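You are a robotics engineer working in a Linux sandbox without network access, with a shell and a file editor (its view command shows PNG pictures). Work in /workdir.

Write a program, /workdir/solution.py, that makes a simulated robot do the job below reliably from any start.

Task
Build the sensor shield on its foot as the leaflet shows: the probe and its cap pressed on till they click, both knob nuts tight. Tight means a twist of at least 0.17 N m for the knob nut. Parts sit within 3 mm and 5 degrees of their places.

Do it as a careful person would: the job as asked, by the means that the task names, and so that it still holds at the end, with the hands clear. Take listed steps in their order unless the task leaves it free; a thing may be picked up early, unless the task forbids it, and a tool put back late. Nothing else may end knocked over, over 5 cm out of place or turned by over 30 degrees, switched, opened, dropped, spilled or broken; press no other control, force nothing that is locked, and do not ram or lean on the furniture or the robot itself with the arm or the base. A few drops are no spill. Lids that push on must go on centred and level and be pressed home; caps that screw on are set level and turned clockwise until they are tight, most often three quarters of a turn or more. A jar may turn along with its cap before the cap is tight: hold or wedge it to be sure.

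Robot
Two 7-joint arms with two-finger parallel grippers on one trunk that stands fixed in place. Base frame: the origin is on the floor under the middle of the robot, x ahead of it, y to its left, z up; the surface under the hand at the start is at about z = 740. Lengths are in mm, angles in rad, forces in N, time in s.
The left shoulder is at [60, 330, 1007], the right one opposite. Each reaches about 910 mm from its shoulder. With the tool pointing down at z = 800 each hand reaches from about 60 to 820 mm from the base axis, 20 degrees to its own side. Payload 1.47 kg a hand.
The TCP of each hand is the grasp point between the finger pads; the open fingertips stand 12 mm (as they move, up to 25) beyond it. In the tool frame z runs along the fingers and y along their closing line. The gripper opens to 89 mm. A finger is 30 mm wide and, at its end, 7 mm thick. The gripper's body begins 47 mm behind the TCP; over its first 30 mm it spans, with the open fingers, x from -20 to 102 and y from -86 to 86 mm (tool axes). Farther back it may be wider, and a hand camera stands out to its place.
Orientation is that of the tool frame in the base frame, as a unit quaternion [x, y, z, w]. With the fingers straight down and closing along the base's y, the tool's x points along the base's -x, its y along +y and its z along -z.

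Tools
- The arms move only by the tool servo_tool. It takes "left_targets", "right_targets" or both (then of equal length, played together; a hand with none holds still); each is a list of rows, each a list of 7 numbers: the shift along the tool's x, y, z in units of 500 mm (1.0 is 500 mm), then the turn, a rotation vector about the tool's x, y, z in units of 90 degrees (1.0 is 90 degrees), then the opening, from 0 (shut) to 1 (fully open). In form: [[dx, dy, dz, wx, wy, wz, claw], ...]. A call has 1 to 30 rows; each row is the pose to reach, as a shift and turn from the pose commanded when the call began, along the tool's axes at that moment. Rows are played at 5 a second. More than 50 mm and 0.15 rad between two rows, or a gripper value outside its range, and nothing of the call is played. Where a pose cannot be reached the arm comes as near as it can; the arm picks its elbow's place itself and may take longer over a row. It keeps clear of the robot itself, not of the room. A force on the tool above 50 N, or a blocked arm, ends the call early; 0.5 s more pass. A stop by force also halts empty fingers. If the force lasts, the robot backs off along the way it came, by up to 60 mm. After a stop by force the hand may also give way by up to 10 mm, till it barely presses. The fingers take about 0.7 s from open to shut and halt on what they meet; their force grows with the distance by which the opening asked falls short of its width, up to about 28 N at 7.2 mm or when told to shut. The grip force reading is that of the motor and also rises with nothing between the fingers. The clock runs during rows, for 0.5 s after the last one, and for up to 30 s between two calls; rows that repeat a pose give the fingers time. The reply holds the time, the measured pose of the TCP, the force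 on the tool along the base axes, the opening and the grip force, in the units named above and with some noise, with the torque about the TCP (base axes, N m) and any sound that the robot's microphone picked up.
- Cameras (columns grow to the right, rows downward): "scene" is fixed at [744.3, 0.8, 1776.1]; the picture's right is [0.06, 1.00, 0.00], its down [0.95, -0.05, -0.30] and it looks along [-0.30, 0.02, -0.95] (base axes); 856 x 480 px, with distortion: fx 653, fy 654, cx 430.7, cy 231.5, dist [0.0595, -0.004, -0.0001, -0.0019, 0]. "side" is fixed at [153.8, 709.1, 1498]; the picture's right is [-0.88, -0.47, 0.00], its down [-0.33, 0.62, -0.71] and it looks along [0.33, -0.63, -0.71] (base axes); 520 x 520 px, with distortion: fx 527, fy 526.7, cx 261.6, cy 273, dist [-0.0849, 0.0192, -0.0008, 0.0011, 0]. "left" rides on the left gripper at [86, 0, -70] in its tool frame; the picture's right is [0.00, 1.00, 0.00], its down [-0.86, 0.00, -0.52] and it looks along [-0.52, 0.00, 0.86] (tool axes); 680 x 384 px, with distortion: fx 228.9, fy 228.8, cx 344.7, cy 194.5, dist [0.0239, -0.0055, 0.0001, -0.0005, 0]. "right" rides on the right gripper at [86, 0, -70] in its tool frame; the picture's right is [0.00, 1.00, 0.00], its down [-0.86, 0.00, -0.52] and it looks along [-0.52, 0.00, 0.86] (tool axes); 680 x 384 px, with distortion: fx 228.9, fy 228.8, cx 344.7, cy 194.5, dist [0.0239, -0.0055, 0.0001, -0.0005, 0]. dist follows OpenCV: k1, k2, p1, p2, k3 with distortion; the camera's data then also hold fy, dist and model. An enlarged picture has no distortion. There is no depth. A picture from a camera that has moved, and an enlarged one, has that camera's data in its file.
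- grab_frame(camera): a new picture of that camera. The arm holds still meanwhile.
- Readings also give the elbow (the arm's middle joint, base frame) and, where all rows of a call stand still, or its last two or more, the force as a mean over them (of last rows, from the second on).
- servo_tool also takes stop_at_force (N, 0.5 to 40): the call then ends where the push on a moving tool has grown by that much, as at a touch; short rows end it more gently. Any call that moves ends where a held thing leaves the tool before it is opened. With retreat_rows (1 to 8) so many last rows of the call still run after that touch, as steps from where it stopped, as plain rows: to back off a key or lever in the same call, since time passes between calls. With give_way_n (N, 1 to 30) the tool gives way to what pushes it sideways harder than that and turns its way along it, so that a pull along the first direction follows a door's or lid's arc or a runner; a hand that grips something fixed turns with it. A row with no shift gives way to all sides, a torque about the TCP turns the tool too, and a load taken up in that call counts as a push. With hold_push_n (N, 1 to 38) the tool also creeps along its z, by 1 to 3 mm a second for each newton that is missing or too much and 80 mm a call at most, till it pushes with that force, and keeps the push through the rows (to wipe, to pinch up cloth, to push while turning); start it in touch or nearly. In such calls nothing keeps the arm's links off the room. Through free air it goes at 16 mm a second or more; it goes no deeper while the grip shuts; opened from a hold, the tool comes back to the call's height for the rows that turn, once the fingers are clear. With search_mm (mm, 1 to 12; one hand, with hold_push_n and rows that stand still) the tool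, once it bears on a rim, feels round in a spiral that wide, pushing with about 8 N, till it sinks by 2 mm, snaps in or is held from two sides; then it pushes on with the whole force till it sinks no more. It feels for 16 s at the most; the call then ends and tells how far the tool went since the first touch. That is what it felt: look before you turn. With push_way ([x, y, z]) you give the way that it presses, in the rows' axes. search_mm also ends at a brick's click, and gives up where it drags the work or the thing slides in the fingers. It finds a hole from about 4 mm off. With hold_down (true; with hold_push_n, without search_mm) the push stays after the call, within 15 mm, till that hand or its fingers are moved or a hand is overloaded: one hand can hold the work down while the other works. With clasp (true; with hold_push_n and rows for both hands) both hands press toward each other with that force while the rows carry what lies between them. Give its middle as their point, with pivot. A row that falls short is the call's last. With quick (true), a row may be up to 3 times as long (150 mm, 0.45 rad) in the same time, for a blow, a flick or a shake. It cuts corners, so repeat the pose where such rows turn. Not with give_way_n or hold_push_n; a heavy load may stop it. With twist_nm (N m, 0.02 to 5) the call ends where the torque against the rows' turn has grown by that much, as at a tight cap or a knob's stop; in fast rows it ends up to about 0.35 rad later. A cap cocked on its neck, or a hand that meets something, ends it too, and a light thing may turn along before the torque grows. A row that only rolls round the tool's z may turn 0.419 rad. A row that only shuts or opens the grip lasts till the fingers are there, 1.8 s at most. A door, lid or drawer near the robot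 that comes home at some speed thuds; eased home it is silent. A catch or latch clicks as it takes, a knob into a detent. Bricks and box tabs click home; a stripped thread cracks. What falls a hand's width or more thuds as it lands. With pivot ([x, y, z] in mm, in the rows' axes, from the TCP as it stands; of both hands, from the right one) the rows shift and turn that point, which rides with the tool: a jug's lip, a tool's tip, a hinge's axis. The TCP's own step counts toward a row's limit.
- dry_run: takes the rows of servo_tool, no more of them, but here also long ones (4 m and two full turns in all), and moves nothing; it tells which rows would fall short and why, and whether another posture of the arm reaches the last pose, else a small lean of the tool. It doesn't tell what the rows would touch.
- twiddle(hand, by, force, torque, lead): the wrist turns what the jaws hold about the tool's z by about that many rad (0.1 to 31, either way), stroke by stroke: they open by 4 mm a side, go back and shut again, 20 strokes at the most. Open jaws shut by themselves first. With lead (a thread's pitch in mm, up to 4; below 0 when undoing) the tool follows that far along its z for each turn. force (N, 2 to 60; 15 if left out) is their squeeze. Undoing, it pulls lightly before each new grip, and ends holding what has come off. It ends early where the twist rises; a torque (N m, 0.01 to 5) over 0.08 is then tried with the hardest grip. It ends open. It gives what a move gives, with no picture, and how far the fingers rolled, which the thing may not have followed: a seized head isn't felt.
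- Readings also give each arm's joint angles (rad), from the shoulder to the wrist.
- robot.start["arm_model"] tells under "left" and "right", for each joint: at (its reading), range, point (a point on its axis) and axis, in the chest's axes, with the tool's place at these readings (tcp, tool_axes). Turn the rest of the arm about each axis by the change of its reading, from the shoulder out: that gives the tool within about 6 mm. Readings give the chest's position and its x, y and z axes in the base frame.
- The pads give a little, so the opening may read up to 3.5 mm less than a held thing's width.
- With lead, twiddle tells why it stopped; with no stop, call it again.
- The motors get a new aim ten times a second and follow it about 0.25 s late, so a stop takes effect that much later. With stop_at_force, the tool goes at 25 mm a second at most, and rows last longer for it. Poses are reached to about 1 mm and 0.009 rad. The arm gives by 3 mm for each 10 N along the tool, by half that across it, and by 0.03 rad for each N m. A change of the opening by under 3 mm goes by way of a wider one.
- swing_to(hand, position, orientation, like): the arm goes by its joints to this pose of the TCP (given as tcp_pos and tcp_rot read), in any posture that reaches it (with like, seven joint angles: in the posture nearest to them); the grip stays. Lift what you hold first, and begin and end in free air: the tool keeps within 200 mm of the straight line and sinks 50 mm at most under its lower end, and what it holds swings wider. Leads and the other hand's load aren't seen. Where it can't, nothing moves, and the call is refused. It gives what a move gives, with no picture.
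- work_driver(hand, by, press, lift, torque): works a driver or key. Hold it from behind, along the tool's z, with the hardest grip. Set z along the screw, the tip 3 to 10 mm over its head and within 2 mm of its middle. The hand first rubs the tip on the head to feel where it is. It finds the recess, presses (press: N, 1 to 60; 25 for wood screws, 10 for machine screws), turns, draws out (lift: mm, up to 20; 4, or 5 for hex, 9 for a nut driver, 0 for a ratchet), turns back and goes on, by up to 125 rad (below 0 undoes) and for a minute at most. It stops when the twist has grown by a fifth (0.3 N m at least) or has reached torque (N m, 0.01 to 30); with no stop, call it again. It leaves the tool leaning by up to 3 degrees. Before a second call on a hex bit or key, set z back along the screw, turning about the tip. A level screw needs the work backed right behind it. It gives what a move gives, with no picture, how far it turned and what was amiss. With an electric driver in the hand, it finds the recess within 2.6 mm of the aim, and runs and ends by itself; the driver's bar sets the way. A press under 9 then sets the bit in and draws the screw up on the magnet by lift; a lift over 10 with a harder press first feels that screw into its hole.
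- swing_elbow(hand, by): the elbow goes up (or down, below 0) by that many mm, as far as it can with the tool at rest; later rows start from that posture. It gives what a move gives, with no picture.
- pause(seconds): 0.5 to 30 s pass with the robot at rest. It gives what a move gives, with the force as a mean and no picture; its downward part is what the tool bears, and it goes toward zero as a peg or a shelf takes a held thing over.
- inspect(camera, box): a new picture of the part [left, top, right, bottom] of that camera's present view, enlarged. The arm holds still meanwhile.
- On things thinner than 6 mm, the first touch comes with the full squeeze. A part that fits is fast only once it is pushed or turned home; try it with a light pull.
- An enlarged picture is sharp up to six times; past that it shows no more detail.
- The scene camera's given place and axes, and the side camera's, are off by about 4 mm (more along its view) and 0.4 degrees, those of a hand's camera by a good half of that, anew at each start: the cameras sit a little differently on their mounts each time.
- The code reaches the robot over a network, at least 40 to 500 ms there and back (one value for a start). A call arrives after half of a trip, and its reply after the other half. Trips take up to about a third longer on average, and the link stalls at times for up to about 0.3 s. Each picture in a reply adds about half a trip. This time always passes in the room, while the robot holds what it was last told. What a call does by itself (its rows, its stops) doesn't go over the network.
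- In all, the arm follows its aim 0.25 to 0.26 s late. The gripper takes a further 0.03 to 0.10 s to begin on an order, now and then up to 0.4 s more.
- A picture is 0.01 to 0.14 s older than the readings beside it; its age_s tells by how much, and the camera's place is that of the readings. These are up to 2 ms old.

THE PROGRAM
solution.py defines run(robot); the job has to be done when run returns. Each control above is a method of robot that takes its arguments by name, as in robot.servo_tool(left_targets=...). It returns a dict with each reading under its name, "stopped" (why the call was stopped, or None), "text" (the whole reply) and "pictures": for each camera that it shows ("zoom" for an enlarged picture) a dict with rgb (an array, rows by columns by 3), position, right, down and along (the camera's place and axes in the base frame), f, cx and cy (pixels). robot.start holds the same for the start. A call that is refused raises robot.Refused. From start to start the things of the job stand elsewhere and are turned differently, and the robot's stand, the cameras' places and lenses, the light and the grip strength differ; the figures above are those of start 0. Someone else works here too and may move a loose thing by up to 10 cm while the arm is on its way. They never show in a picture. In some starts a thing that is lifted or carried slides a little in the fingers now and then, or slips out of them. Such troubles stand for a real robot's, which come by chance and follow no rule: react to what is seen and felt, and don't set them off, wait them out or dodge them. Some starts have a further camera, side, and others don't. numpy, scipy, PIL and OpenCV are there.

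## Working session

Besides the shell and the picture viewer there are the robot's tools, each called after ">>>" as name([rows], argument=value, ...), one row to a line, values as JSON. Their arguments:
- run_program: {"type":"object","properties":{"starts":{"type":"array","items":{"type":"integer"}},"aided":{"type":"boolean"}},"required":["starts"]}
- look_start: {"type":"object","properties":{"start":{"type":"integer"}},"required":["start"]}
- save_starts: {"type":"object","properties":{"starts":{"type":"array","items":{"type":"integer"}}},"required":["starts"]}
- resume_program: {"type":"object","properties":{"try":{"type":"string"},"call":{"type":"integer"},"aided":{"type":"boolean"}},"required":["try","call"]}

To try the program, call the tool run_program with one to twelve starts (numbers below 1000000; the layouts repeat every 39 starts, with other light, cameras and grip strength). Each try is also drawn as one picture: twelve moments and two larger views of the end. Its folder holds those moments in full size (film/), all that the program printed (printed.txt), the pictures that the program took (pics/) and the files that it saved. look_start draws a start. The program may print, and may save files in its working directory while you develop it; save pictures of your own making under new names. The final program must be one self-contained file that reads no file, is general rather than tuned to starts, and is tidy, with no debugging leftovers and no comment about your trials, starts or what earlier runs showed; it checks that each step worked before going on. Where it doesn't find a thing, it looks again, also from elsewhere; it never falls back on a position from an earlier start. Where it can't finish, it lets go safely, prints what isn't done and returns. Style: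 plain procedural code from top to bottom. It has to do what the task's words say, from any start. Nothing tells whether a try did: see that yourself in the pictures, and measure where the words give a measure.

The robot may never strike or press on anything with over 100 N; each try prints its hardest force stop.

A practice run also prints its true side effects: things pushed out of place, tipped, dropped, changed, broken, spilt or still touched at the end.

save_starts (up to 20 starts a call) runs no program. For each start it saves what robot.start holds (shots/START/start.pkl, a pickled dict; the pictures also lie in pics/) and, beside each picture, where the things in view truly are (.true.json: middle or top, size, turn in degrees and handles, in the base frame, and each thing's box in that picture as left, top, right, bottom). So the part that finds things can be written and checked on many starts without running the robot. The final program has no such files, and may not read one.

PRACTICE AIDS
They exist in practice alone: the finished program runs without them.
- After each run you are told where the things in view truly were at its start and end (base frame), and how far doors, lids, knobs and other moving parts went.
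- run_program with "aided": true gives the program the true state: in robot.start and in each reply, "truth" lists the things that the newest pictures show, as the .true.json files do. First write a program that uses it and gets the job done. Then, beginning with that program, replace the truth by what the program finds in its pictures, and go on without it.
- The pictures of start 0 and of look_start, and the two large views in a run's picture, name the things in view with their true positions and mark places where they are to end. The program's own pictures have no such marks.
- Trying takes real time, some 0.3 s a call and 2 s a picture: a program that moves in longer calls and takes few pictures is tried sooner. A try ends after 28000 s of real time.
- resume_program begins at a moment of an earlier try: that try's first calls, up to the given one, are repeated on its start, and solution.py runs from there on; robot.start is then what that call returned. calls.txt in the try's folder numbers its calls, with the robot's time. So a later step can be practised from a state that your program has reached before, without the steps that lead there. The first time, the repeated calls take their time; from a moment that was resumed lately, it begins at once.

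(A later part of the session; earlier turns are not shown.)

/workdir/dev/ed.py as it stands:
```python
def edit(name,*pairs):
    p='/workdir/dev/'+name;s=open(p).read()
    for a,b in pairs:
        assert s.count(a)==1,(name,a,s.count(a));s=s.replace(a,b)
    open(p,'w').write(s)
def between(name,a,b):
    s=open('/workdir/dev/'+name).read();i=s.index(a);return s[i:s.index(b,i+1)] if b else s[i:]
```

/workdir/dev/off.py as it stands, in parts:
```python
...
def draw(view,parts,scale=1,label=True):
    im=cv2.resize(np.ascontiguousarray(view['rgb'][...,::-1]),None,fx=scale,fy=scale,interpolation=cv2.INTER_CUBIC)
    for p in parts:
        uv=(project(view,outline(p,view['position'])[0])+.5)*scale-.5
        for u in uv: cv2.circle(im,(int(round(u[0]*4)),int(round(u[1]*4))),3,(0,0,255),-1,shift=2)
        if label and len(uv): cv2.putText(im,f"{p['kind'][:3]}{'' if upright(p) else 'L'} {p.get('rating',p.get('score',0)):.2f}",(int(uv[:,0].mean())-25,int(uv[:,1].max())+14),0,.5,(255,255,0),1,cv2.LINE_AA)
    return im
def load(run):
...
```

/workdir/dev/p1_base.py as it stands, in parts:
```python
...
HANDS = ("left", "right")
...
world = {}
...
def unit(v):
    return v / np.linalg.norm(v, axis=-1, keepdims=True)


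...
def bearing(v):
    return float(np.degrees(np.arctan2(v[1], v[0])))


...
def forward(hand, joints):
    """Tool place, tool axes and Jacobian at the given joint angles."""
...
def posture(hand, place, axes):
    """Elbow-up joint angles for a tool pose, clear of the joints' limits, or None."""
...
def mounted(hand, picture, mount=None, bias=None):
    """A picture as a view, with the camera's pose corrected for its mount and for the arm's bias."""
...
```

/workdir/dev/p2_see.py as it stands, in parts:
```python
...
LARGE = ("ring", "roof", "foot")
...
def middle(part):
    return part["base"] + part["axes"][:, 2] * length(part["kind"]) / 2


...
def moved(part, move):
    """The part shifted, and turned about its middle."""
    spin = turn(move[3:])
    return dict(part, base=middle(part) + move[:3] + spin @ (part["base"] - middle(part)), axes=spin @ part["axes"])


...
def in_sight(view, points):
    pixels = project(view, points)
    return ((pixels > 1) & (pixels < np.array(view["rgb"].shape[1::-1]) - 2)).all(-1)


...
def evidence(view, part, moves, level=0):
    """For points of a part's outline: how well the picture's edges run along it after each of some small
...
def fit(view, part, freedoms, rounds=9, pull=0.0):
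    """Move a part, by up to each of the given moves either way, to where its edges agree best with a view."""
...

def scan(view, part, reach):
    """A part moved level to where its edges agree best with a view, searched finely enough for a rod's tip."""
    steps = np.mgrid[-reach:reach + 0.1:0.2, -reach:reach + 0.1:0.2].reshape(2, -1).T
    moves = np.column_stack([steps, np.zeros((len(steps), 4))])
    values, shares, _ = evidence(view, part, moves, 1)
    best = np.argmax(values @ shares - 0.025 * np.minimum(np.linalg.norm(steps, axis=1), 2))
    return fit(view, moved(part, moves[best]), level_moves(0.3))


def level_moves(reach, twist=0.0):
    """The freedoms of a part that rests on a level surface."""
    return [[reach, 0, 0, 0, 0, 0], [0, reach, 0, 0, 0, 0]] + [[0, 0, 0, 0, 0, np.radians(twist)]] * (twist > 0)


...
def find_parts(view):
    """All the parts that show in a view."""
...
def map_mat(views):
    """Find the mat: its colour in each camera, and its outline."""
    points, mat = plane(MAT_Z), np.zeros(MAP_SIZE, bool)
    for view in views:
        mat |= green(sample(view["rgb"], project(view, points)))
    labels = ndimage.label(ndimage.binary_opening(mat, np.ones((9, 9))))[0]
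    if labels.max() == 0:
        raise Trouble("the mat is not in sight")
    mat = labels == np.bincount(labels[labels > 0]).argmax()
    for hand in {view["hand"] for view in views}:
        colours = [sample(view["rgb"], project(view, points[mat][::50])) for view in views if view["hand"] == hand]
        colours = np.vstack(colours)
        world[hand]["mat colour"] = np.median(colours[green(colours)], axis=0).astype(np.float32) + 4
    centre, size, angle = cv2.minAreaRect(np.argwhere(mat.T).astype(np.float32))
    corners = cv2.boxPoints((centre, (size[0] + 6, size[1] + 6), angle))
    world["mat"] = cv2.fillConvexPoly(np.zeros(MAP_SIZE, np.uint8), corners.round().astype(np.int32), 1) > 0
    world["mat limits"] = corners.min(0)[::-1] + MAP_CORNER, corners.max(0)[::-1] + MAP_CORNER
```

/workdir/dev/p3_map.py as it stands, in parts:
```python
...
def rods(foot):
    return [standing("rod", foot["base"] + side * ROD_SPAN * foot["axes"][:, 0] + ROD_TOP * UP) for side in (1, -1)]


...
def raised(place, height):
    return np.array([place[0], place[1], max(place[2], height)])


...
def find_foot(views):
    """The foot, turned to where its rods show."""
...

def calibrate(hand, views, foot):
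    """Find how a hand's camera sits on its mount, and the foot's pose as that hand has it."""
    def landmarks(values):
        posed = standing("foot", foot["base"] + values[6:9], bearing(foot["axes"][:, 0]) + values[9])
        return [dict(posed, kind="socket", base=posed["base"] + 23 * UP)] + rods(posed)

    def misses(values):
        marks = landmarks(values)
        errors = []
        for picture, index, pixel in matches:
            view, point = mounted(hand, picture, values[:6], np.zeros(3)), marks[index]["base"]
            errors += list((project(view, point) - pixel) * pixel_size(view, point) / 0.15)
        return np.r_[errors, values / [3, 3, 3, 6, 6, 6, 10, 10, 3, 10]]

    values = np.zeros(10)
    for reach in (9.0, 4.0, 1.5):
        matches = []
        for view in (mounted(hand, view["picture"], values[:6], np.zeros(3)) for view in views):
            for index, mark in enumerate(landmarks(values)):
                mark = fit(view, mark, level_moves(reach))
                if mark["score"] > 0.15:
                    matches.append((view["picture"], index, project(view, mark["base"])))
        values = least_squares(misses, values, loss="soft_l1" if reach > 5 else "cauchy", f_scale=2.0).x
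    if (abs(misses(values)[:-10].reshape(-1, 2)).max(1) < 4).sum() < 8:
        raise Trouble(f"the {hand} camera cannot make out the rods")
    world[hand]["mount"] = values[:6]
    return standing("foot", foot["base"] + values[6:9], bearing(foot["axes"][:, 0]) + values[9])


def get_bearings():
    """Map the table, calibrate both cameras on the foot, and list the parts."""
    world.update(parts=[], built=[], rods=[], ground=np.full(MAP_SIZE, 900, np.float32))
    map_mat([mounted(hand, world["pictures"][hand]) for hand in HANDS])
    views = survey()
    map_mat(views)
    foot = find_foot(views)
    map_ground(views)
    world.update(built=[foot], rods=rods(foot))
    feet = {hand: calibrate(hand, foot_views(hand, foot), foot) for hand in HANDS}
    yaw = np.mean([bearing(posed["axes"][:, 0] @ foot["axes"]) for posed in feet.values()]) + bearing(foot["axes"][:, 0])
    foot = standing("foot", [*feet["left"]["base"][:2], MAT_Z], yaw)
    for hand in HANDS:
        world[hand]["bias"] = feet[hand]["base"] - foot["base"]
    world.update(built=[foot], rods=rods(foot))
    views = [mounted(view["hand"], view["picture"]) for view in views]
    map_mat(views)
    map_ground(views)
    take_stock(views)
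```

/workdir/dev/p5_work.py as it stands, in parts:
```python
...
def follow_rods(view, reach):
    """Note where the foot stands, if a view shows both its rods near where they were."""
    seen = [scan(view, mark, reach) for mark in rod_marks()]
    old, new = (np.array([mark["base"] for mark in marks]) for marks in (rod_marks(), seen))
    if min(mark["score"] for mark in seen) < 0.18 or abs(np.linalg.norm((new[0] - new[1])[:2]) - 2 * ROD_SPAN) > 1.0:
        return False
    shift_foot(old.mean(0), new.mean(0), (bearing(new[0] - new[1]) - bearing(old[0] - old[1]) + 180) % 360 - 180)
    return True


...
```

```bash
cd /workdir; grep -n -i -B2 -A1 "refus" runs/016_start4/calls.txt | cut -c1-330 | head -30; grep -B8 -A6 '!! swing' runs/016_start4/o.txt | cut -c1-200; sed -n '/t1203/,$p' runs/016_start14/o.txt | grep -v -E "^settle|^shift_foot|^$|^do_step|^sits_right|^peck|tighten|twiddle" | cut -c1-220
```

```text
line_up t795 c510 v98 right spacerL-9 [327.9 269.5 747. ] 0.37 way [171.   0.   0.  10.] -> thread yaw 150 tilt 90 cost 2.1
settle t804 c517 v98  [ 0.8 -0.1  0.2] [ 4. -2.  0.] n6
settle t805 c518 v98  [0.4 0.  0.3] [ 4. -2.  0.] n0
seen_in_hand t806 c520 v99  d [-0.6 -0.2 -0. ] rot [0. 0. 0.] score 0.42 offset [ 0.46 -0.07  0.65]
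pick_up t807 c521 v99 w 13.2 held [-8.7 -0.2 19.6]
shift_foot t815 c524 v100  [-0.84 -0.6 ] -2.00 -> [530.08 119.53] 88.1
shift_foot t815 c524 v100  [-1.2   1.16] -0.87 -> [528.88 120.69] 87.2
find_tower t815 c524 v100 
   !! swing_to was refused: it found no way there; nothing moved
seen_in_hand t824 c529 v101  d [-0. -0. -0.] rot [-0.  0. -0.] score 0.45 offset [0.21 0.07 0.27]
settle t830 c536 v101  [ 0.  -0.9 -0.8] [ 2. -2.  0.] n6
   > lower<set_down<put [831.4, 537] [400.9  50.1 777.1] F [-0.6, 0.3, 0.5] T [-0.05, 0.0, -0.03] w 13.2 row 1: FORCE {}
set_down t831 c537 v101 off [ 0.3  0.3 -0.6] F [-0.6, 0.3, 0.5] w 13.2
look_closely t850 c545 v103 spacerL-0 [401.2  49.7 758. ] 0.50 -> spacerL-0 [401.3  49.7 758. ] 0.50 n7
line_up t850 c545 v103 right spacerL-0 [401.3  49.7 758. ] 0.50 way [180.   0.   0.  10.] -> thread yaw 150 tilt 90 cost 2.2
settle t855 c548 v103  [-0.2  0.1  1. ] [-0. -2. -2.] n2
settle t857 c549 v103  [-0.6 -0.2  0.8] [-0. -2. -2.] n0
seen_in_hand t858 c551 v104  d [-0.6 -0.1 -0. ] rot [ 0.  0. -0.] score 0.47 offset [0.47 0.02 0.86]
pick_up t859 c552 v104 w 12.8 held [-8.  -0.1 20. ]
   !! swing_to was refused: it found no way there; nothing moved
seen_in_hand t864 c558 v105  d [0. 0. 0.] rot [ 0.  0. -0.] score 0.50 offset [0.73 0.37 0.52]
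settle t870 c565 v105  [ 0.5 -0.4 -0.4] [ 4. -4.  0.] n6
   > lower<set_down<put [870.7, 566] [400.9  49.7 777.6] F [0.4, 0.3, 0.3] T [-0.02, 0.01, 0.0] w 12.8 row 1: FORCE {}
set_down t871 c566 v105 off [ 1.  -0.1 -0.5] F [0.4, 0.3, 0.3] w 12.8
look_closely t890 c574 v107 spacerL0 [401.1  49.  758. ] 0.40 -> spacerL-0 [401.3  49.2 758. ] 0.49 n7
line_up t890 c574 v107 right spacerL-0 [401.3  49.2 758. ] 0.49 way [180.   0.   0.  10.] -> thread yaw 150 tilt 90 cost 2.2
seen_in_hand t1203 c675 v140  d [ 0.  0. -0.] rot [ 0. -0. -0.] score 0.00 offset [ 1.47 -0.01  0.81]
 TROUBLE in pick_up [1203.1, 675] the spacer is not between the fingers
look_closely t1230 c683 v142 spacerL3 [679.9 -18.3 747. ] 0.32 -> spacerL1 [680.1 -18.2 747. ] 0.18 n4
line_up t1230 c683 v142 left spacerL1 [680.1 -18.2 747. ] 0.18 way [  1. -20.   0.  10.] -> rest yaw -0 tilt -20 cost 5.9
seen_in_hand t1240 c689 v143  d [ 0.2 -0.  -0.1] rot [ 0.  0. -0.] score 0.20 offset [1.49 0.32 0.94]
pick_up t1242 c690 v143 w 12.9 held [18.7 -0.  17.6]
seen_in_hand t1246 c694 v144  d [-0. -0. -0.] rot [ 0.  0. -0.] score 0.50 offset [ 1.46 -0.04  0.85]
   > lower<set_down<put [1253.8, 702] [ 507.9 -124.6  780.7] F [0.5, -0.3, 1.1] T [-0.01, 0.0, 0.01] w 12.9 row 1: FORCE {}
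set_down t1254 c702 v144 off [-0.8  0.4 -0.1] F [0.5, -0.3, 1.1] w 12.9
look_closely t1263 c707 v145 spacerL0 [ 505. -125.  758.] 1.00 -> spacerL-0 [ 504.3 -124.4  758. ] 0.54 n4
line_up t1263 c707 v145 left spacerL-0 [ 504.3 -124.4  758. ] 0.54 way [180.   0.  -4.  10.] -> thread yaw -135 tilt 90 cost 2.5
seen_in_hand t1272 c713 v146  d [-0.9 -0.1 -0. ] rot [-0. -0.  0.] score 0.66 offset [0.85 0.2  1.05]
pick_up t1273 c714 v146 w 13.3 held [-12.7  -0.1  20.3]
seen_in_hand t1281 c720 v148  d [-1.3 -0.1 -0. ] rot [ 0.  0. -0.] score 0.67 offset [ 0.79 -0.3  -0.11]
thread_on t1286 c723 v148 off [-0.   0.7 10.6] F [1.5, 1.5, 1.1] w 12.9
look_closely t1293 c730 v150 roof [581.3 -49.7 763.8] 0.54 -> roof [581.4 -49.9 763.8] 0.50 n3
line_up t1293 c730 v150 left roof [581.4 -49.9 763.8] 0.50 way [270.   0.   0.  10.] -> thread yaw -88 tilt 0 cost 1.9
seen_in_hand t1300 c734 v151  d [-0.5 -0.2 -0. ] rot [ 0.  0. -0.] score 0.47 offset [ 1.52 -0.24  0.82]
pick_up t1302 c735 v151 w 16.1 held [ 0.  -0.2 40.6]
seen_in_hand t1306 c740 v153  d [ 0. -0.  0.] rot [0. 0. 0.] score 0.38 offset [1.62 0.08 0.72]
   > lower<peck<thread_on [1314.3, 748] [533.6 121.5 899.7] F [-0.7, 1.2, 0.2] T [0.0, -0.03, 0.0] w 15.5 row 1: FORCE {}
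seen_in_hand t1320 c755 v155  d [0.1 0.1 2.6] rot [0.  0.  4.4] score 0.36 offset [ 1.53 -0.03  0.47]
thread_on t1329 c764 v155 off [-0.6 -1.   1.2] F [-0.7, -2.1, 1.2] w 15.5
look_closely t1340 c771 v157 nut [469.4  24.4 760. ] 0.46 -> nut [469.7  24.4 760. ] 0.44 n2
line_up t1340 c771 v157 left nut [469.7  24.4 760. ] 0.44 way [15  0  0 10] -> screw yaw 60 tilt 0 cost 1.8
seen_in_hand t1352 c781 v158  d [ 0.1 -0.1  0. ] rot [-0. -0.  0.] score 0.34 offset [1.71 0.66 0.87]
pick_up t1353 c782 v158 w 21.8 held [-0.3 -0.1 32.1]
seen_in_hand t1357 c787 v160  d [0.  0.  0.1] rot [-0. -0.  0.] score 0.35 offset [1.07 0.56 0.94]
   > lower<peck<screw_on [1365.2, 795] [531.8 158.7 897.4] F [0.3, -0.7, 0.5] T [0.0, 0.01, 0.05] w 21.8 row 1: FORCE {}
screw_on t1519 c801 v160 off [ 0.1  0.8 -1.1] F [-0.4, 0.7, -0.3] w 21.2
look_closely t1529 c807 v162 nutL-169 [327.7 -81.1 751.4] 0.26 -> nutL-168 [326.9 -81.  751.4] 0.34 n1
line_up t1529 c807 v162 left nutL-168 [326.9 -81.  751.4] 0.34 way [ 12. -20. -16.  10.] -> rest yaw 120 tilt 70 cost 6.0
seen_in_hand t1541 c811 v163  d [ 0.  0. -0.] rot [ 0. -0. -0.] score 0.28 offset [1.31 0.24 0.95]
pick_up t1542 c812 v163 w 21.3 held [-17.    0.   25.7]
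seen_in_hand t1549 c816 v164  d [-6.1 -0.2  1.9] rot [-0.  -9.9  0. ] score 0.38 offset [ 0.52  0.61 -0.19]
 TROUBLE in set_down [1549.2, 816] the nut has shifted too far in the fingers
seen_in_hand t1558 c820 v165  d [ 0.1 -0.   0.6] rot [ 0. -0. -0.] score 0.20 offset [ 0.87 -0.    0.81]
set_down t1566 c828 v165 off [-0.4 -0.3 -1.5] F [-0.1, 1.6, 0.3] w 21.3
look_closely t1584 c835 v167 nutL178 [506.3 -80.6 762.4] 0.33 -> nutL-0 [502.5 -80.8 762.4] 0.32 n1
look_closely t1592 c837 v168 nutL-0 [502.5 -80.8 762.4] 0.32 -> nutL-0 [503.3 -80.3 762.4] 0.42 n1
line_up t1592 c837 v168 left nutL-0 [503.3 -80.3 762.4] 0.42 way [180. -20. -16.  10.] -> rest yaw 120 tilt 70 cost 6.2
seen_in_hand t1599 c841 v169  d [ 0.1 -0.  -0. ] rot [ 0.  0. -0.] score 0.35 offset [ 0.96 -0.04  0.88]
pick_up t1600 c842 v169 w 21.2 held [-15.6  -0.   25.4]
seen_in_hand t1609 c846 v170  d [ 1.   0.  -0.3] rot [-0.  -3.3  0. ] score 0.38 offset [1.18 0.37 0.54]
 TROUBLE in set_down [1609.0, 846] the nut has shifted too far in the fingers
seen_in_hand t1620 c851 v171  d [ 0.1 -0.2  0.2] rot [-0. -0.  0.] score 0.30 offset [0.33 0.02 0.06]
set_down t1628 c859 v171 off [ 0.  -0.5 -0.5] F [0.0, 0.3, 2.0] w 21.2
look_closely t1649 c866 v173 nutL0 [504.7 -80.3 762.4] 0.33 -> nutL-0 [505.  -80.4 762.4] 0.44 n1
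line_up t1649 c866 v173 left nutL-0 [505.  -80.4 762.4] 0.44 way [180. -20. -16.  10.] -> rest yaw 120 tilt 70 cost 6.2
seen_in_hand t1657 c870 v174  d [-0.5 -0.   0.1] rot [ 0.  0. -0.] score 0.35 offset [1.01 0.02 0.66]
pick_up t1658 c871 v174 w 21.6 held [-16.5  -0.   25.8]
seen_in_hand t1666 c875 v175  d [ 0.1 -0.1 -0. ] rot [ 0.  0. -0.] score 0.34 offset [1.08 0.78 0.37]
   > lower<set_down<put [1673.4, 883] [495.9 -64.3 775.8] F [0.8, 0.4, 0.4] T [0.0, -0.02, 0.02] w 21.6 row 1: FORCE {}
set_down t1673 c883 v175 off [ 0.3 -0.2  0.5] F [0.8, 0.4, 0.4] w 21.6
look_closely t1683 c889 v176 nut [505. -80. 760.] 1.00 -> nut [505.1 -80.8 760. ] 0.42 n1
line_up t1683 c889 v176 left nut [505.1 -80.8 760. ] 0.42 way [ 0  0  0 10] -> screw yaw 0 tilt 0 cost 1.8
seen_in_hand t1690 c893 v177  d [-0.4 -0.2 -0. ] rot [0. 0. 0.] score 0.30 offset [1.71 0.41 0.94]
pick_up t1691 c894 v177 w 22.9 held [ 0.2 -0.2 33.6]
seen_in_hand t1696 c899 v179  d [0.  0.1 0.1] rot [-0.  0. -0.] score 0.29 offset [1.7  0.36 0.85]
   > lower<peck<screw_on [1700.6, 903] [535.1  85.3 898.9] F [-1.0, 0.6, 0.0] T [0.02, -0.01, 0.02] w 22.9 row 1: FORCE {}
screw_on t1870 c910 v179 off [ 0.  -0.4 -0.9] F [0.2, -0.1, -0.5] w 21.1
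RECHECK 0.6077136300282245
real 3609 sim [1896.1, 925]
```

```bash
cd /workdir; sed -n '520,528p;551,556p' runs/016_start4/calls.txt | cut -c1-400; sed -n '49,53p;510,514p' runs/016_start14/calls.txt | cut -c1-400; sed -n '/t890/,/thread_on/p' runs/016_start4/o.txt | cut -c1-200
```

```text
520 806.5 s inspect
521 807.4 s servo_tool
522 809.1 s servo_tool
523 814.7 s swing_to
524 814.8 s inspect
525 818.4 s servo_tool
526 823.1 s swing_to
527 824.1 s servo_tool
528 824.1 s inspect
551 858.8 s servo_tool
552 860.0 s servo_tool
553 861.2 s servo_tool
554 862.5 s swing_to
555 863.5 s servo_tool
556 863.5 s inspect
49 131.4 s inspect
50 133.2 s servo_tool
51 135.1 s servo_tool
52 136.0 s servo_tool
53 140.3 s swing_to
510 797.4 s swing_to
511 797.6 s inspect
512 800.8 s servo_tool
513 803.7 s swing_to
514 804.7 s servo_tool
look_closely t890 c574 v107 spacerL0 [401.1  49.  758. ] 0.40 -> spacerL-0 [401.3  49.2 758. ] 0.49 n7
line_up t890 c574 v107 right spacerL-0 [401.3  49.2 758. ] 0.49 way [180.   0.   0.  10.] -> thread yaw 150 tilt 90 cost 2.2
settle t897 c579 v107  [ 0.1 -0.1 -0.3] [ 4.  2. -1.] n4
settle t898 c580 v107  [ 0.3 -0.6 -0. ] [ 4.  2. -1.] n0
seen_in_hand t899 c582 v108  d [-0.5 -0.2 -0. ] rot [-0. -0.  0.] score 0.51 offset [0.58 0.29 0.6 ]
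pick_up t900 c583 v108 w 12.9 held [-8.6 -0.2 19. ]
shift_foot t905 c586 v109  [ 1.87 -0.53] 2.99 -> [530.75 120.16] 90.2
seen_in_hand t906 c588 v110  d [-0. -0.  0.] rot [0.  2.6 0. ] score 0.65 offset [0.76 0.4  0.19]
settle t911 c593 v110  [-0.2 -0.3  0.3] [-1.  2.  9.] n4
peck t912 c594 v110 off [ 0.1 -0.4 36.5] F [-0.1, 0.8, -0.9] w 12.9
thread_on t914 c595 v110 off [ 0.5 -0.4 16.9] F [-0.4, 0.4, -0.7] w 12.9
```

```bash
cd /workdir; cat > /tmp/a.py <<'E'
exec(open('/workdir/dev/off.py').read())
V=load('runs/016_start1')
print([v['tag'] for v in V])
foot=find_foot(V[:6]);print(foot['base'],bearing(foot['axes'][:,0]))
for v in V[:6]:
    print([(p['kind'],p['base'].round(),round(p['rating'],2)) for p in find_parts(v) if p['kind'] in LARGE])
ims=[cv2.resize(draw(v,rods(foot)+[foot],1,False),(453,256),interpolation=cv2.INTER_AREA) for v in V]
ims+=[ims[0]*0]*(-len(ims)%3)
cv2.imwrite('m.png',np.vstack([np.hstack(ims[i:i+3]) for i in range(0,len(ims),3)]))
E
python /tmp/a.py
```

```text
['overview', 'overview', 'overview', 'overview', 'overview', 'overview', 'foot_views', 'foot_views', 'foot_views', 'foot_views', 'foot_views', 'foot_views']
[581.79 123.28 751.  ] 89.99999999999999
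[('roof', array([631., -51., 751.]), 0.34)]
[('roof', array([629., -51., 751.]), 0.39)]
[('foot', array([582., 123., 751.]), 0.47), ('roof', array([631., -45., 751.]), 0.46), ('ring', array([637., 287., 751.]), 0.44)]
[('ring', array([486., 287., 751.]), 0.44), ('foot', array([580., 123., 751.]), 0.4), ('ring', array([636., 286., 751.]), 0.35), ('roof', array([629., -46., 751.]), 0.35), ('ring', array([636., 435., 751.]), 0.3)]
[('ring', array([485., 439., 751.]), 0.42), ('ring', array([633., 290., 751.]), 0.41), ('ring', array([485., 291., 751.]), 0.41), ('ring', array([634., 439., 751.]), 0.4)]
[('ring', array([635., 290., 751.]), 0.43), ('ring', array([635., 439., 751.]), 0.43)]
```

View /workdir/m.png

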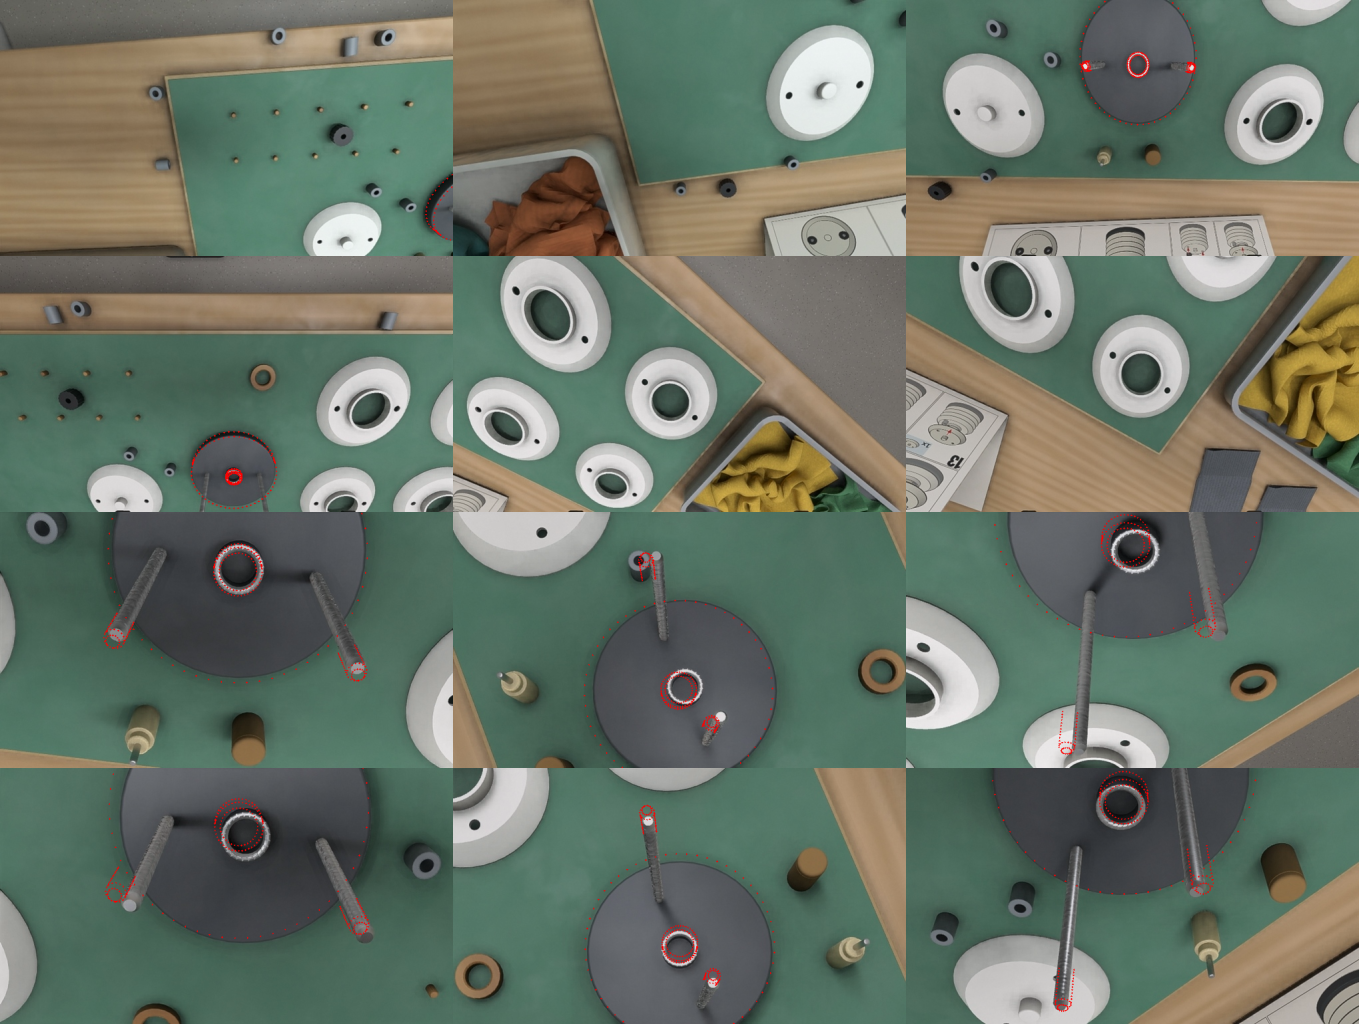

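```bash
cd /workdir; cat > /tmp/e.py <<'E'
exec(open('/workdir/dev/ed.py').read())
edit('p2_see.py',(between('p2_see.py','def scan(','def level_moves('),'''def scan(view, part, reach, pull=0.0):
    """A part moved level to where its edges agree best with a view, searched finely enough for a rod's tip."""
    steps = np.mgrid[-reach:reach + 0.1:0.25, -reach:reach + 0.1:0.25].reshape(2, -1).T
    moves = np.column_stack([steps, np.zeros((len(steps), 4))])
    values, shares, _ = evidence(view, part, moves, 1)
    best = np.argmax(values @ shares - pull * np.minimum(np.linalg.norm(steps, axis=1), 2))
    return fit(view, moved(part, moves[best]), level_moves(0.3))


'''))
edit('p5_work.py',('scan(view, mark, reach) for','scan(view, mark, reach, 0.025) for'))
edit('p3_map.py',('mark = fit(view, mark, level_moves(reach))','mark = scan(view, mark, reach)'),('for reach in (9.0, 4.0, 1.5):','for reach in (11.0, 6.0, 3.0, 1.0):'))
E
python /tmp/e.py; cat > dev/t_cal.py <<'E'
exec(open('/workdir/dev/off.py').read())
src=open('/workdir/dev/p3_map.py').read();src=src[src.index('def calibrate'):src.index('def get_bearings')].replace('    if (abs(misses','    print("   inliers",(abs(misses(values)[:-10].reshape(-1, 2)).max(1) < 4).sum(),"of",len(matches),len(views)*3,"rms %.2f"%(0.15*np.median(abs(misses(values)[:-10]))),end=" ")\n    if (abs(misses');exec(src)
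for run in sys.argv[1:]:
    V=load(run)
    for h in HANDS: world[h]['mount']=np.zeros(6);world[h]['bias']=np.zeros(3)
    V=[dict(mounted(v['hand'],v['picture']),tag=v['tag']) for v in V[:18]]
    foot=find_foot(V[:6]);print(run,foot['base'],round(bearing(foot['axes'][:,0])))
    for h in HANDS:
        W=[v for v in V if v['tag']=='foot_views' and v['hand']==h]
        if not W: continue
        t=time.time()
        try: f=calibrate(h,W,foot);print(h,world[h]['mount'],f['base'],round(bearing(f['axes'][:,0]),2),'%.1fs'%(time.time()-t))
        except Trouble as e: print(e)
E
python dev/t_cal.py runs/016_start* runs/014_start*
```

```text
runs/016_start1 [581.79 123.28 751.  ] 90
   inliers 16 of 18 18 rms 0.10 left [-1.96  0.34 -4.34  2.08  0.86 -3.06] [579.12 121.46 751.32] 90.07 1.0s
runs/016_start14 [532.06 117.86 751.  ] 95
   inliers 18 of 18 18 rms 0.06 left [ 1.62 -1.23  0.26 -1.78  0.72  4.5 ] [531.32 120.13 751.47] 89.88 1.1s
   inliers 18 of 18 18 rms 0.05 right [ 1.5  -1.27  2.01  0.48  2.01 -1.01] [529.46 121.43 749.86] 89.92 1.1s
runs/016_start2 [581.03  17.18 751.  ] 90
   inliers 18 of 18 18 rms 0.10 left [ 0.56 -0.24 -1.68 -2.05  4.88  1.7 ] [580.57  19.24 751.39] 90.25 1.1s
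   inliers 18 of 18 18 rms 0.10 right [ 0.86 -0.06 -0.49  0.28 -1.46  2.12] [580.99  21.18 749.87] 90.28 1.1s
runs/016_start3 [532.74 120.46 751.  ] 90
   inliers 18 of 18 18 rms 0.08 left [-0.35 -1.48 -2.32  0.22 -0.37 -0.49] [530.26 119.7  751.06] 90.03 1.0s
   inliers 18 of 18 18 rms 0.06 right [-2.06  1.51  3.07  1.77  4.5   0.81] [530.55 121.33 750.47] 90.14 1.0s
runs/016_start37 [629.07 171.86 751.  ] 95
   inliers 18 of 18 18 rms 0.09 left [-0.42  0.07  0.21 -1.98 -2.61  2.2 ] [629.91 171.1  751.25] 89.96 1.1s
   inliers 12 of 12 12 rms 0.07 right [0.68 1.54 2.   1.1  0.26 0.95] [629.15 169.72 750.14] 89.96 0.7s
runs/016_start4 [529.78 121.51 751.  ] 85
   inliers 17 of 18 18 rms 0.09 left [-2.04  1.46 -2.56 -3.57  2.43 -0.33] [531.06 120.23 751.05] 90.01 1.4s
   inliers 18 of 18 18 rms 0.09 right [ 1.33 -0.36 -2.49 -2.37  5.38  0.65] [529.52 120.7  750.27] 90.08 1.2s
runs/014_start0 [527.75  70.91 751.  ] 90
   inliers 18 of 18 18 rms 0.06 left [-0.15  1.34  1.71  1.77  3.12 -1.12] [528.83  70.89 751.24] 89.88 1.2s
   inliers 18 of 18 18 rms 0.09 right [ 0.82 -0.44 -1.06  2.63  5.95 -0.4 ] [530.32  68.95 749.72] 90.16 1.2s
runs/014_start18 [631.25  18.81 751.  ] 90
   inliers 18 of 18 18 rms 0.09 left [ 1.21 -0.16  3.02  1.09 -1.51  0.78] [630.87  20.09 750.97] 90.01 1.1s
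   inliers 18 of 18 18 rms 0.08 right [ 0.22  0.65 -2.38 -0.83  0.54 -4.34] [629.84  21.9  750.03] 90.11 1.1s
runs/014_start21 [484.1  -30.83 751.  ] 90
   inliers 17 of 18 18 rms 0.10 left [ 1.15  0.32  0.91  1.5   1.93 -1.62] [479.3  -30.69 751.4 ] 89.99 1.0s
   inliers 18 of 18 18 rms 0.06 right [ 0.32 -2.03 -2.07  0.98  1.02 -4.23] [481.24 -30.58 750.01] 90.1 1.0s
runs/014_start37 [628.88 171.5  751.  ] 95
   inliers 17 of 18 18 rms 0.08 left [-0.48  0.1  -0.   -1.83 -1.92  1.48] [629.68 171.19 751.37] 90.01 1.2s
   inliers 12 of 12 12 rms 0.03 right [ 0.57  1.58  2.2   1.93 -0.12  0.95] [629.22 169.76 749.82] 89.95 0.8s
```

```bash
cd /workdir; cat > /tmp/a.py <<'E'
exec(open('/workdir/dev/off.py').read())
V=load('runs/016_start14');ims=[]
for i in (97,98,99,119,121,124,142,143,162):
    v=V[i];ps=[p for p in V[i+1]['known'] if in_sight(v,middle(p))]
    im=draw(v,ps,1);cv2.putText(im,str(i),(5,20),0,.7,(0,255,255),2);ims.append(cv2.resize(im,(453,256),interpolation=cv2.INTER_AREA))
cv2.imwrite('m.png',np.vstack([np.hstack(ims[i:i+3]) for i in range(0,len(ims),3)]))
print(world['mat limits'])
E
python /tmp/a.py
```

```text
(array([ 353., -278.]), array([670., 518.]))
```

View /workdir/m.png

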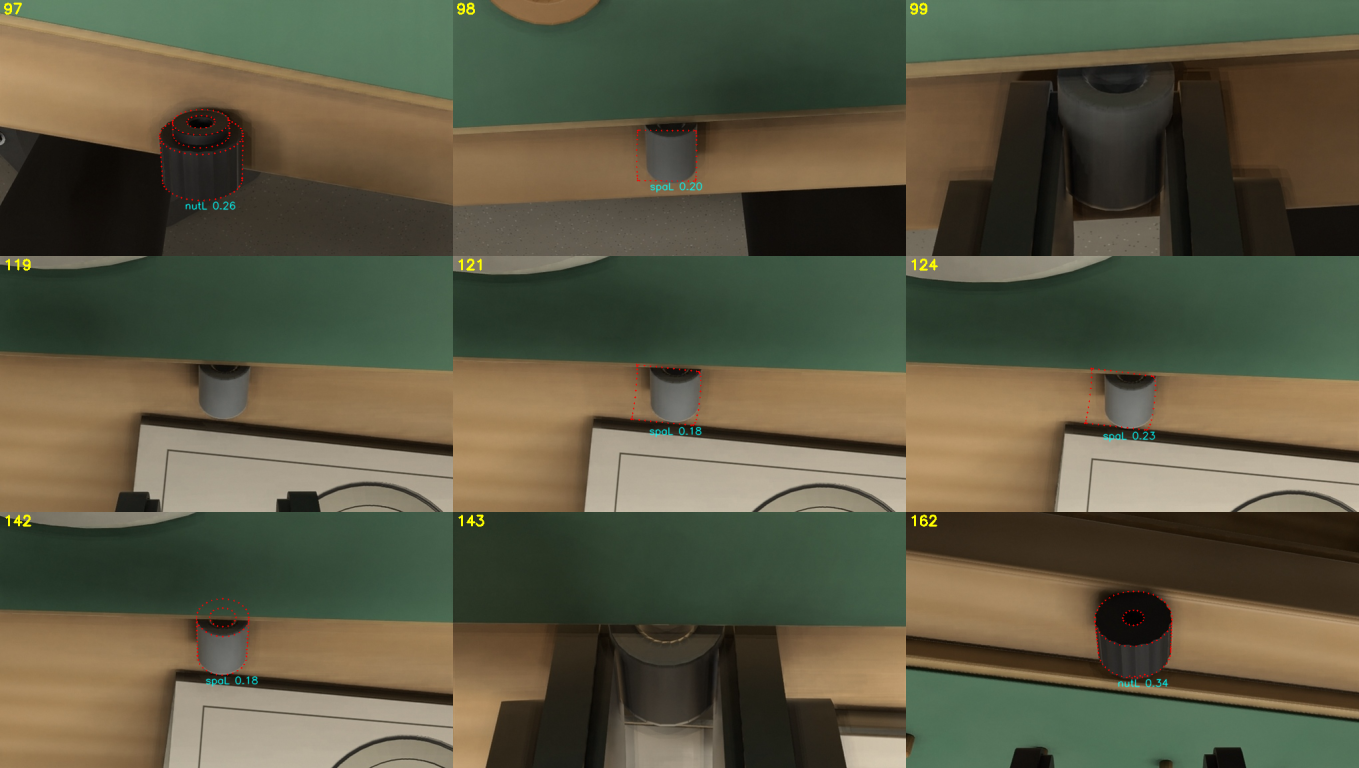

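```bash
cd /workdir; cat > /tmp/a.py <<'E'
exec(open('/workdir/dev/off.py').read())
def dev(hand,a,b):
    ja,jb=posture(hand,*a),posture(hand,*b)
    print(ja,jb)
    P=np.array([forward(hand,ja+s*(jb-ja))[0] for s in np.linspace(0,1,25)])
    d=unit(b[0]-a[0]);r=P-a[0];print('stray',np.linalg.norm(r-np.outer(np.clip(r@d,0,np.linalg.norm(b[0]-a[0])),d),axis=1).max().round(),'sink',(min(a[0][2],b[0][2])-P[:,2].min()).round())
V=load('runs/016_start4')
for i,j in ((108,109),(100,109),(104,109)):
    for z in (850,900,950):
        print(i,j,z,V[j]['tool'][0]);dev('right',(raised(V[i]['tool'][0],z),V[i]['tool'][1]),(raised(V[j]['tool'][0],z),V[j]['tool'][1]))
V=load('runs/016_start14')
for i,j in ((19,24),(23,24)):
    for z in (850,900,950):
        print(i,j,z,V[j]['tool'][0]);dev('right',(raised(V[i]['tool'][0],z),V[i]['tool'][1]),(raised(V[j]['tool'][0],z),V[j]['tool'][1]))
print(np.array(world['arm_model']['right']['range']).T)
E
python /tmp/a.py
```

```text
108 109 850 [405.6   93.39 936.98]
[0.84 0.28 0.   2.05 0.   0.81 0.84] [ 1.42  0.7  -0.08  1.72 -1.3   1.74  2.43]
stray 46.0 sink 28.0
108 109 900 [405.6   93.39 936.98]
[0.84 0.2  0.   1.99 0.   0.94 0.84] [ 1.42  0.7  -0.08  1.72 -1.3   1.74  2.43]
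stray 56.0 sink 42.0
108 109 950 [405.6   93.39 936.98]
[0.84 0.15 0.   1.91 0.   1.08 0.84] [ 1.42  0.67 -0.07  1.72 -1.31  1.75  2.41]
stray 66.0 sink 56.0
100 109 850 [405.6   93.39 936.98]
[ 0.76  0.63 -0.    1.07 -0.    1.44 -2.37] [ 1.42  0.7  -0.08  1.72 -1.3   1.74  2.43]
stray 59.0 sink 27.0
100 109 900 [405.6   93.39 936.98]
[ 0.76  0.63 -0.    1.07 -0.    1.44 -2.37] [ 1.42  0.7  -0.08  1.72 -1.3   1.74  2.43]
stray 59.0 sink 27.0
100 109 950 [405.6   93.39 936.98]
[ 0.76  0.63 -0.    1.07 -0.    1.44 -2.37] [ 1.42  0.67 -0.07  1.72 -1.31  1.75  2.41]
stray 62.0 sink 33.0
104 109 850 [405.6   93.39 936.98]
[ 0.84  0.28 -0.    2.04 -0.    0.82  0.85] [ 1.42  0.7  -0.08  1.72 -1.3   1.74  2.43]
stray 46.0 sink 28.0
104 109 900 [405.6   93.39 936.98]
[ 0.84  0.21 -0.    1.99 -0.    0.95  0.85] [ 1.42  0.7  -0.08  1.72 -1.3   1.74  2.43]
stray 56.0 sink 42.0
104 109 950 [405.6   93.39 936.98]
[ 0.84  0.15 -0.    1.91 -0.    1.08  0.85] [ 1.42  0.67 -0.07  1.72 -1.31  1.75  2.41]
stray 66.0 sink 55.0
19 24 850 [439.85 115.64 915.62]
[ 1.2   0.53 -0.04  1.69 -0.18  0.86 -1.89] [ 2.37  1.54 -1.49  2.38 -0.33 -0.28  1.91]
stray 239.0 sink 185.0
19 24 900 [439.85 115.64 915.62]
[ 1.2   0.46 -0.03  1.64 -0.17  0.97 -1.91] [ 2.37  1.54 -1.49  2.38 -0.33 -0.28  1.91]
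stray 239.0 sink 220.0
19 24 950 [439.85 115.64 915.62]
[ 1.2   0.42 -0.03  1.56 -0.17  1.09 -1.93] [ 2.16  0.48 -1.13  2.23 -1.95  0.67  2.74]
stray 28.0 sink 26.0
23 24 850 [439.85 115.64 915.62]
[0.77 0.37 0.02 1.9  0.14 1.   0.73] [ 2.37  1.54 -1.49  2.38 -0.33 -0.28  1.91]
stray 223.0 sink 191.0
23 24 900 [439.85 115.64 915.62]
[0.77 0.3  0.02 1.84 0.13 1.13 0.74] [ 2.37  1.54 -1.49  2.38 -0.33 -0.28  1.91]
stray 250.0 sink 224.0
23 24 950 [439.85 115.64 915.62]
[0.77 0.25 0.01 1.76 0.13 1.26 0.76] [ 2.16  0.48 -1.13  2.23 -1.95  0.67  2.74]
stray 103.0 sink 47.0
[[-3.05 -2.02 -3.05 -0.05 -3.05 -1.66 -3.05]
 [ 3.05  2.06  3.05  3.16  3.05  3.11  3.05]]
```

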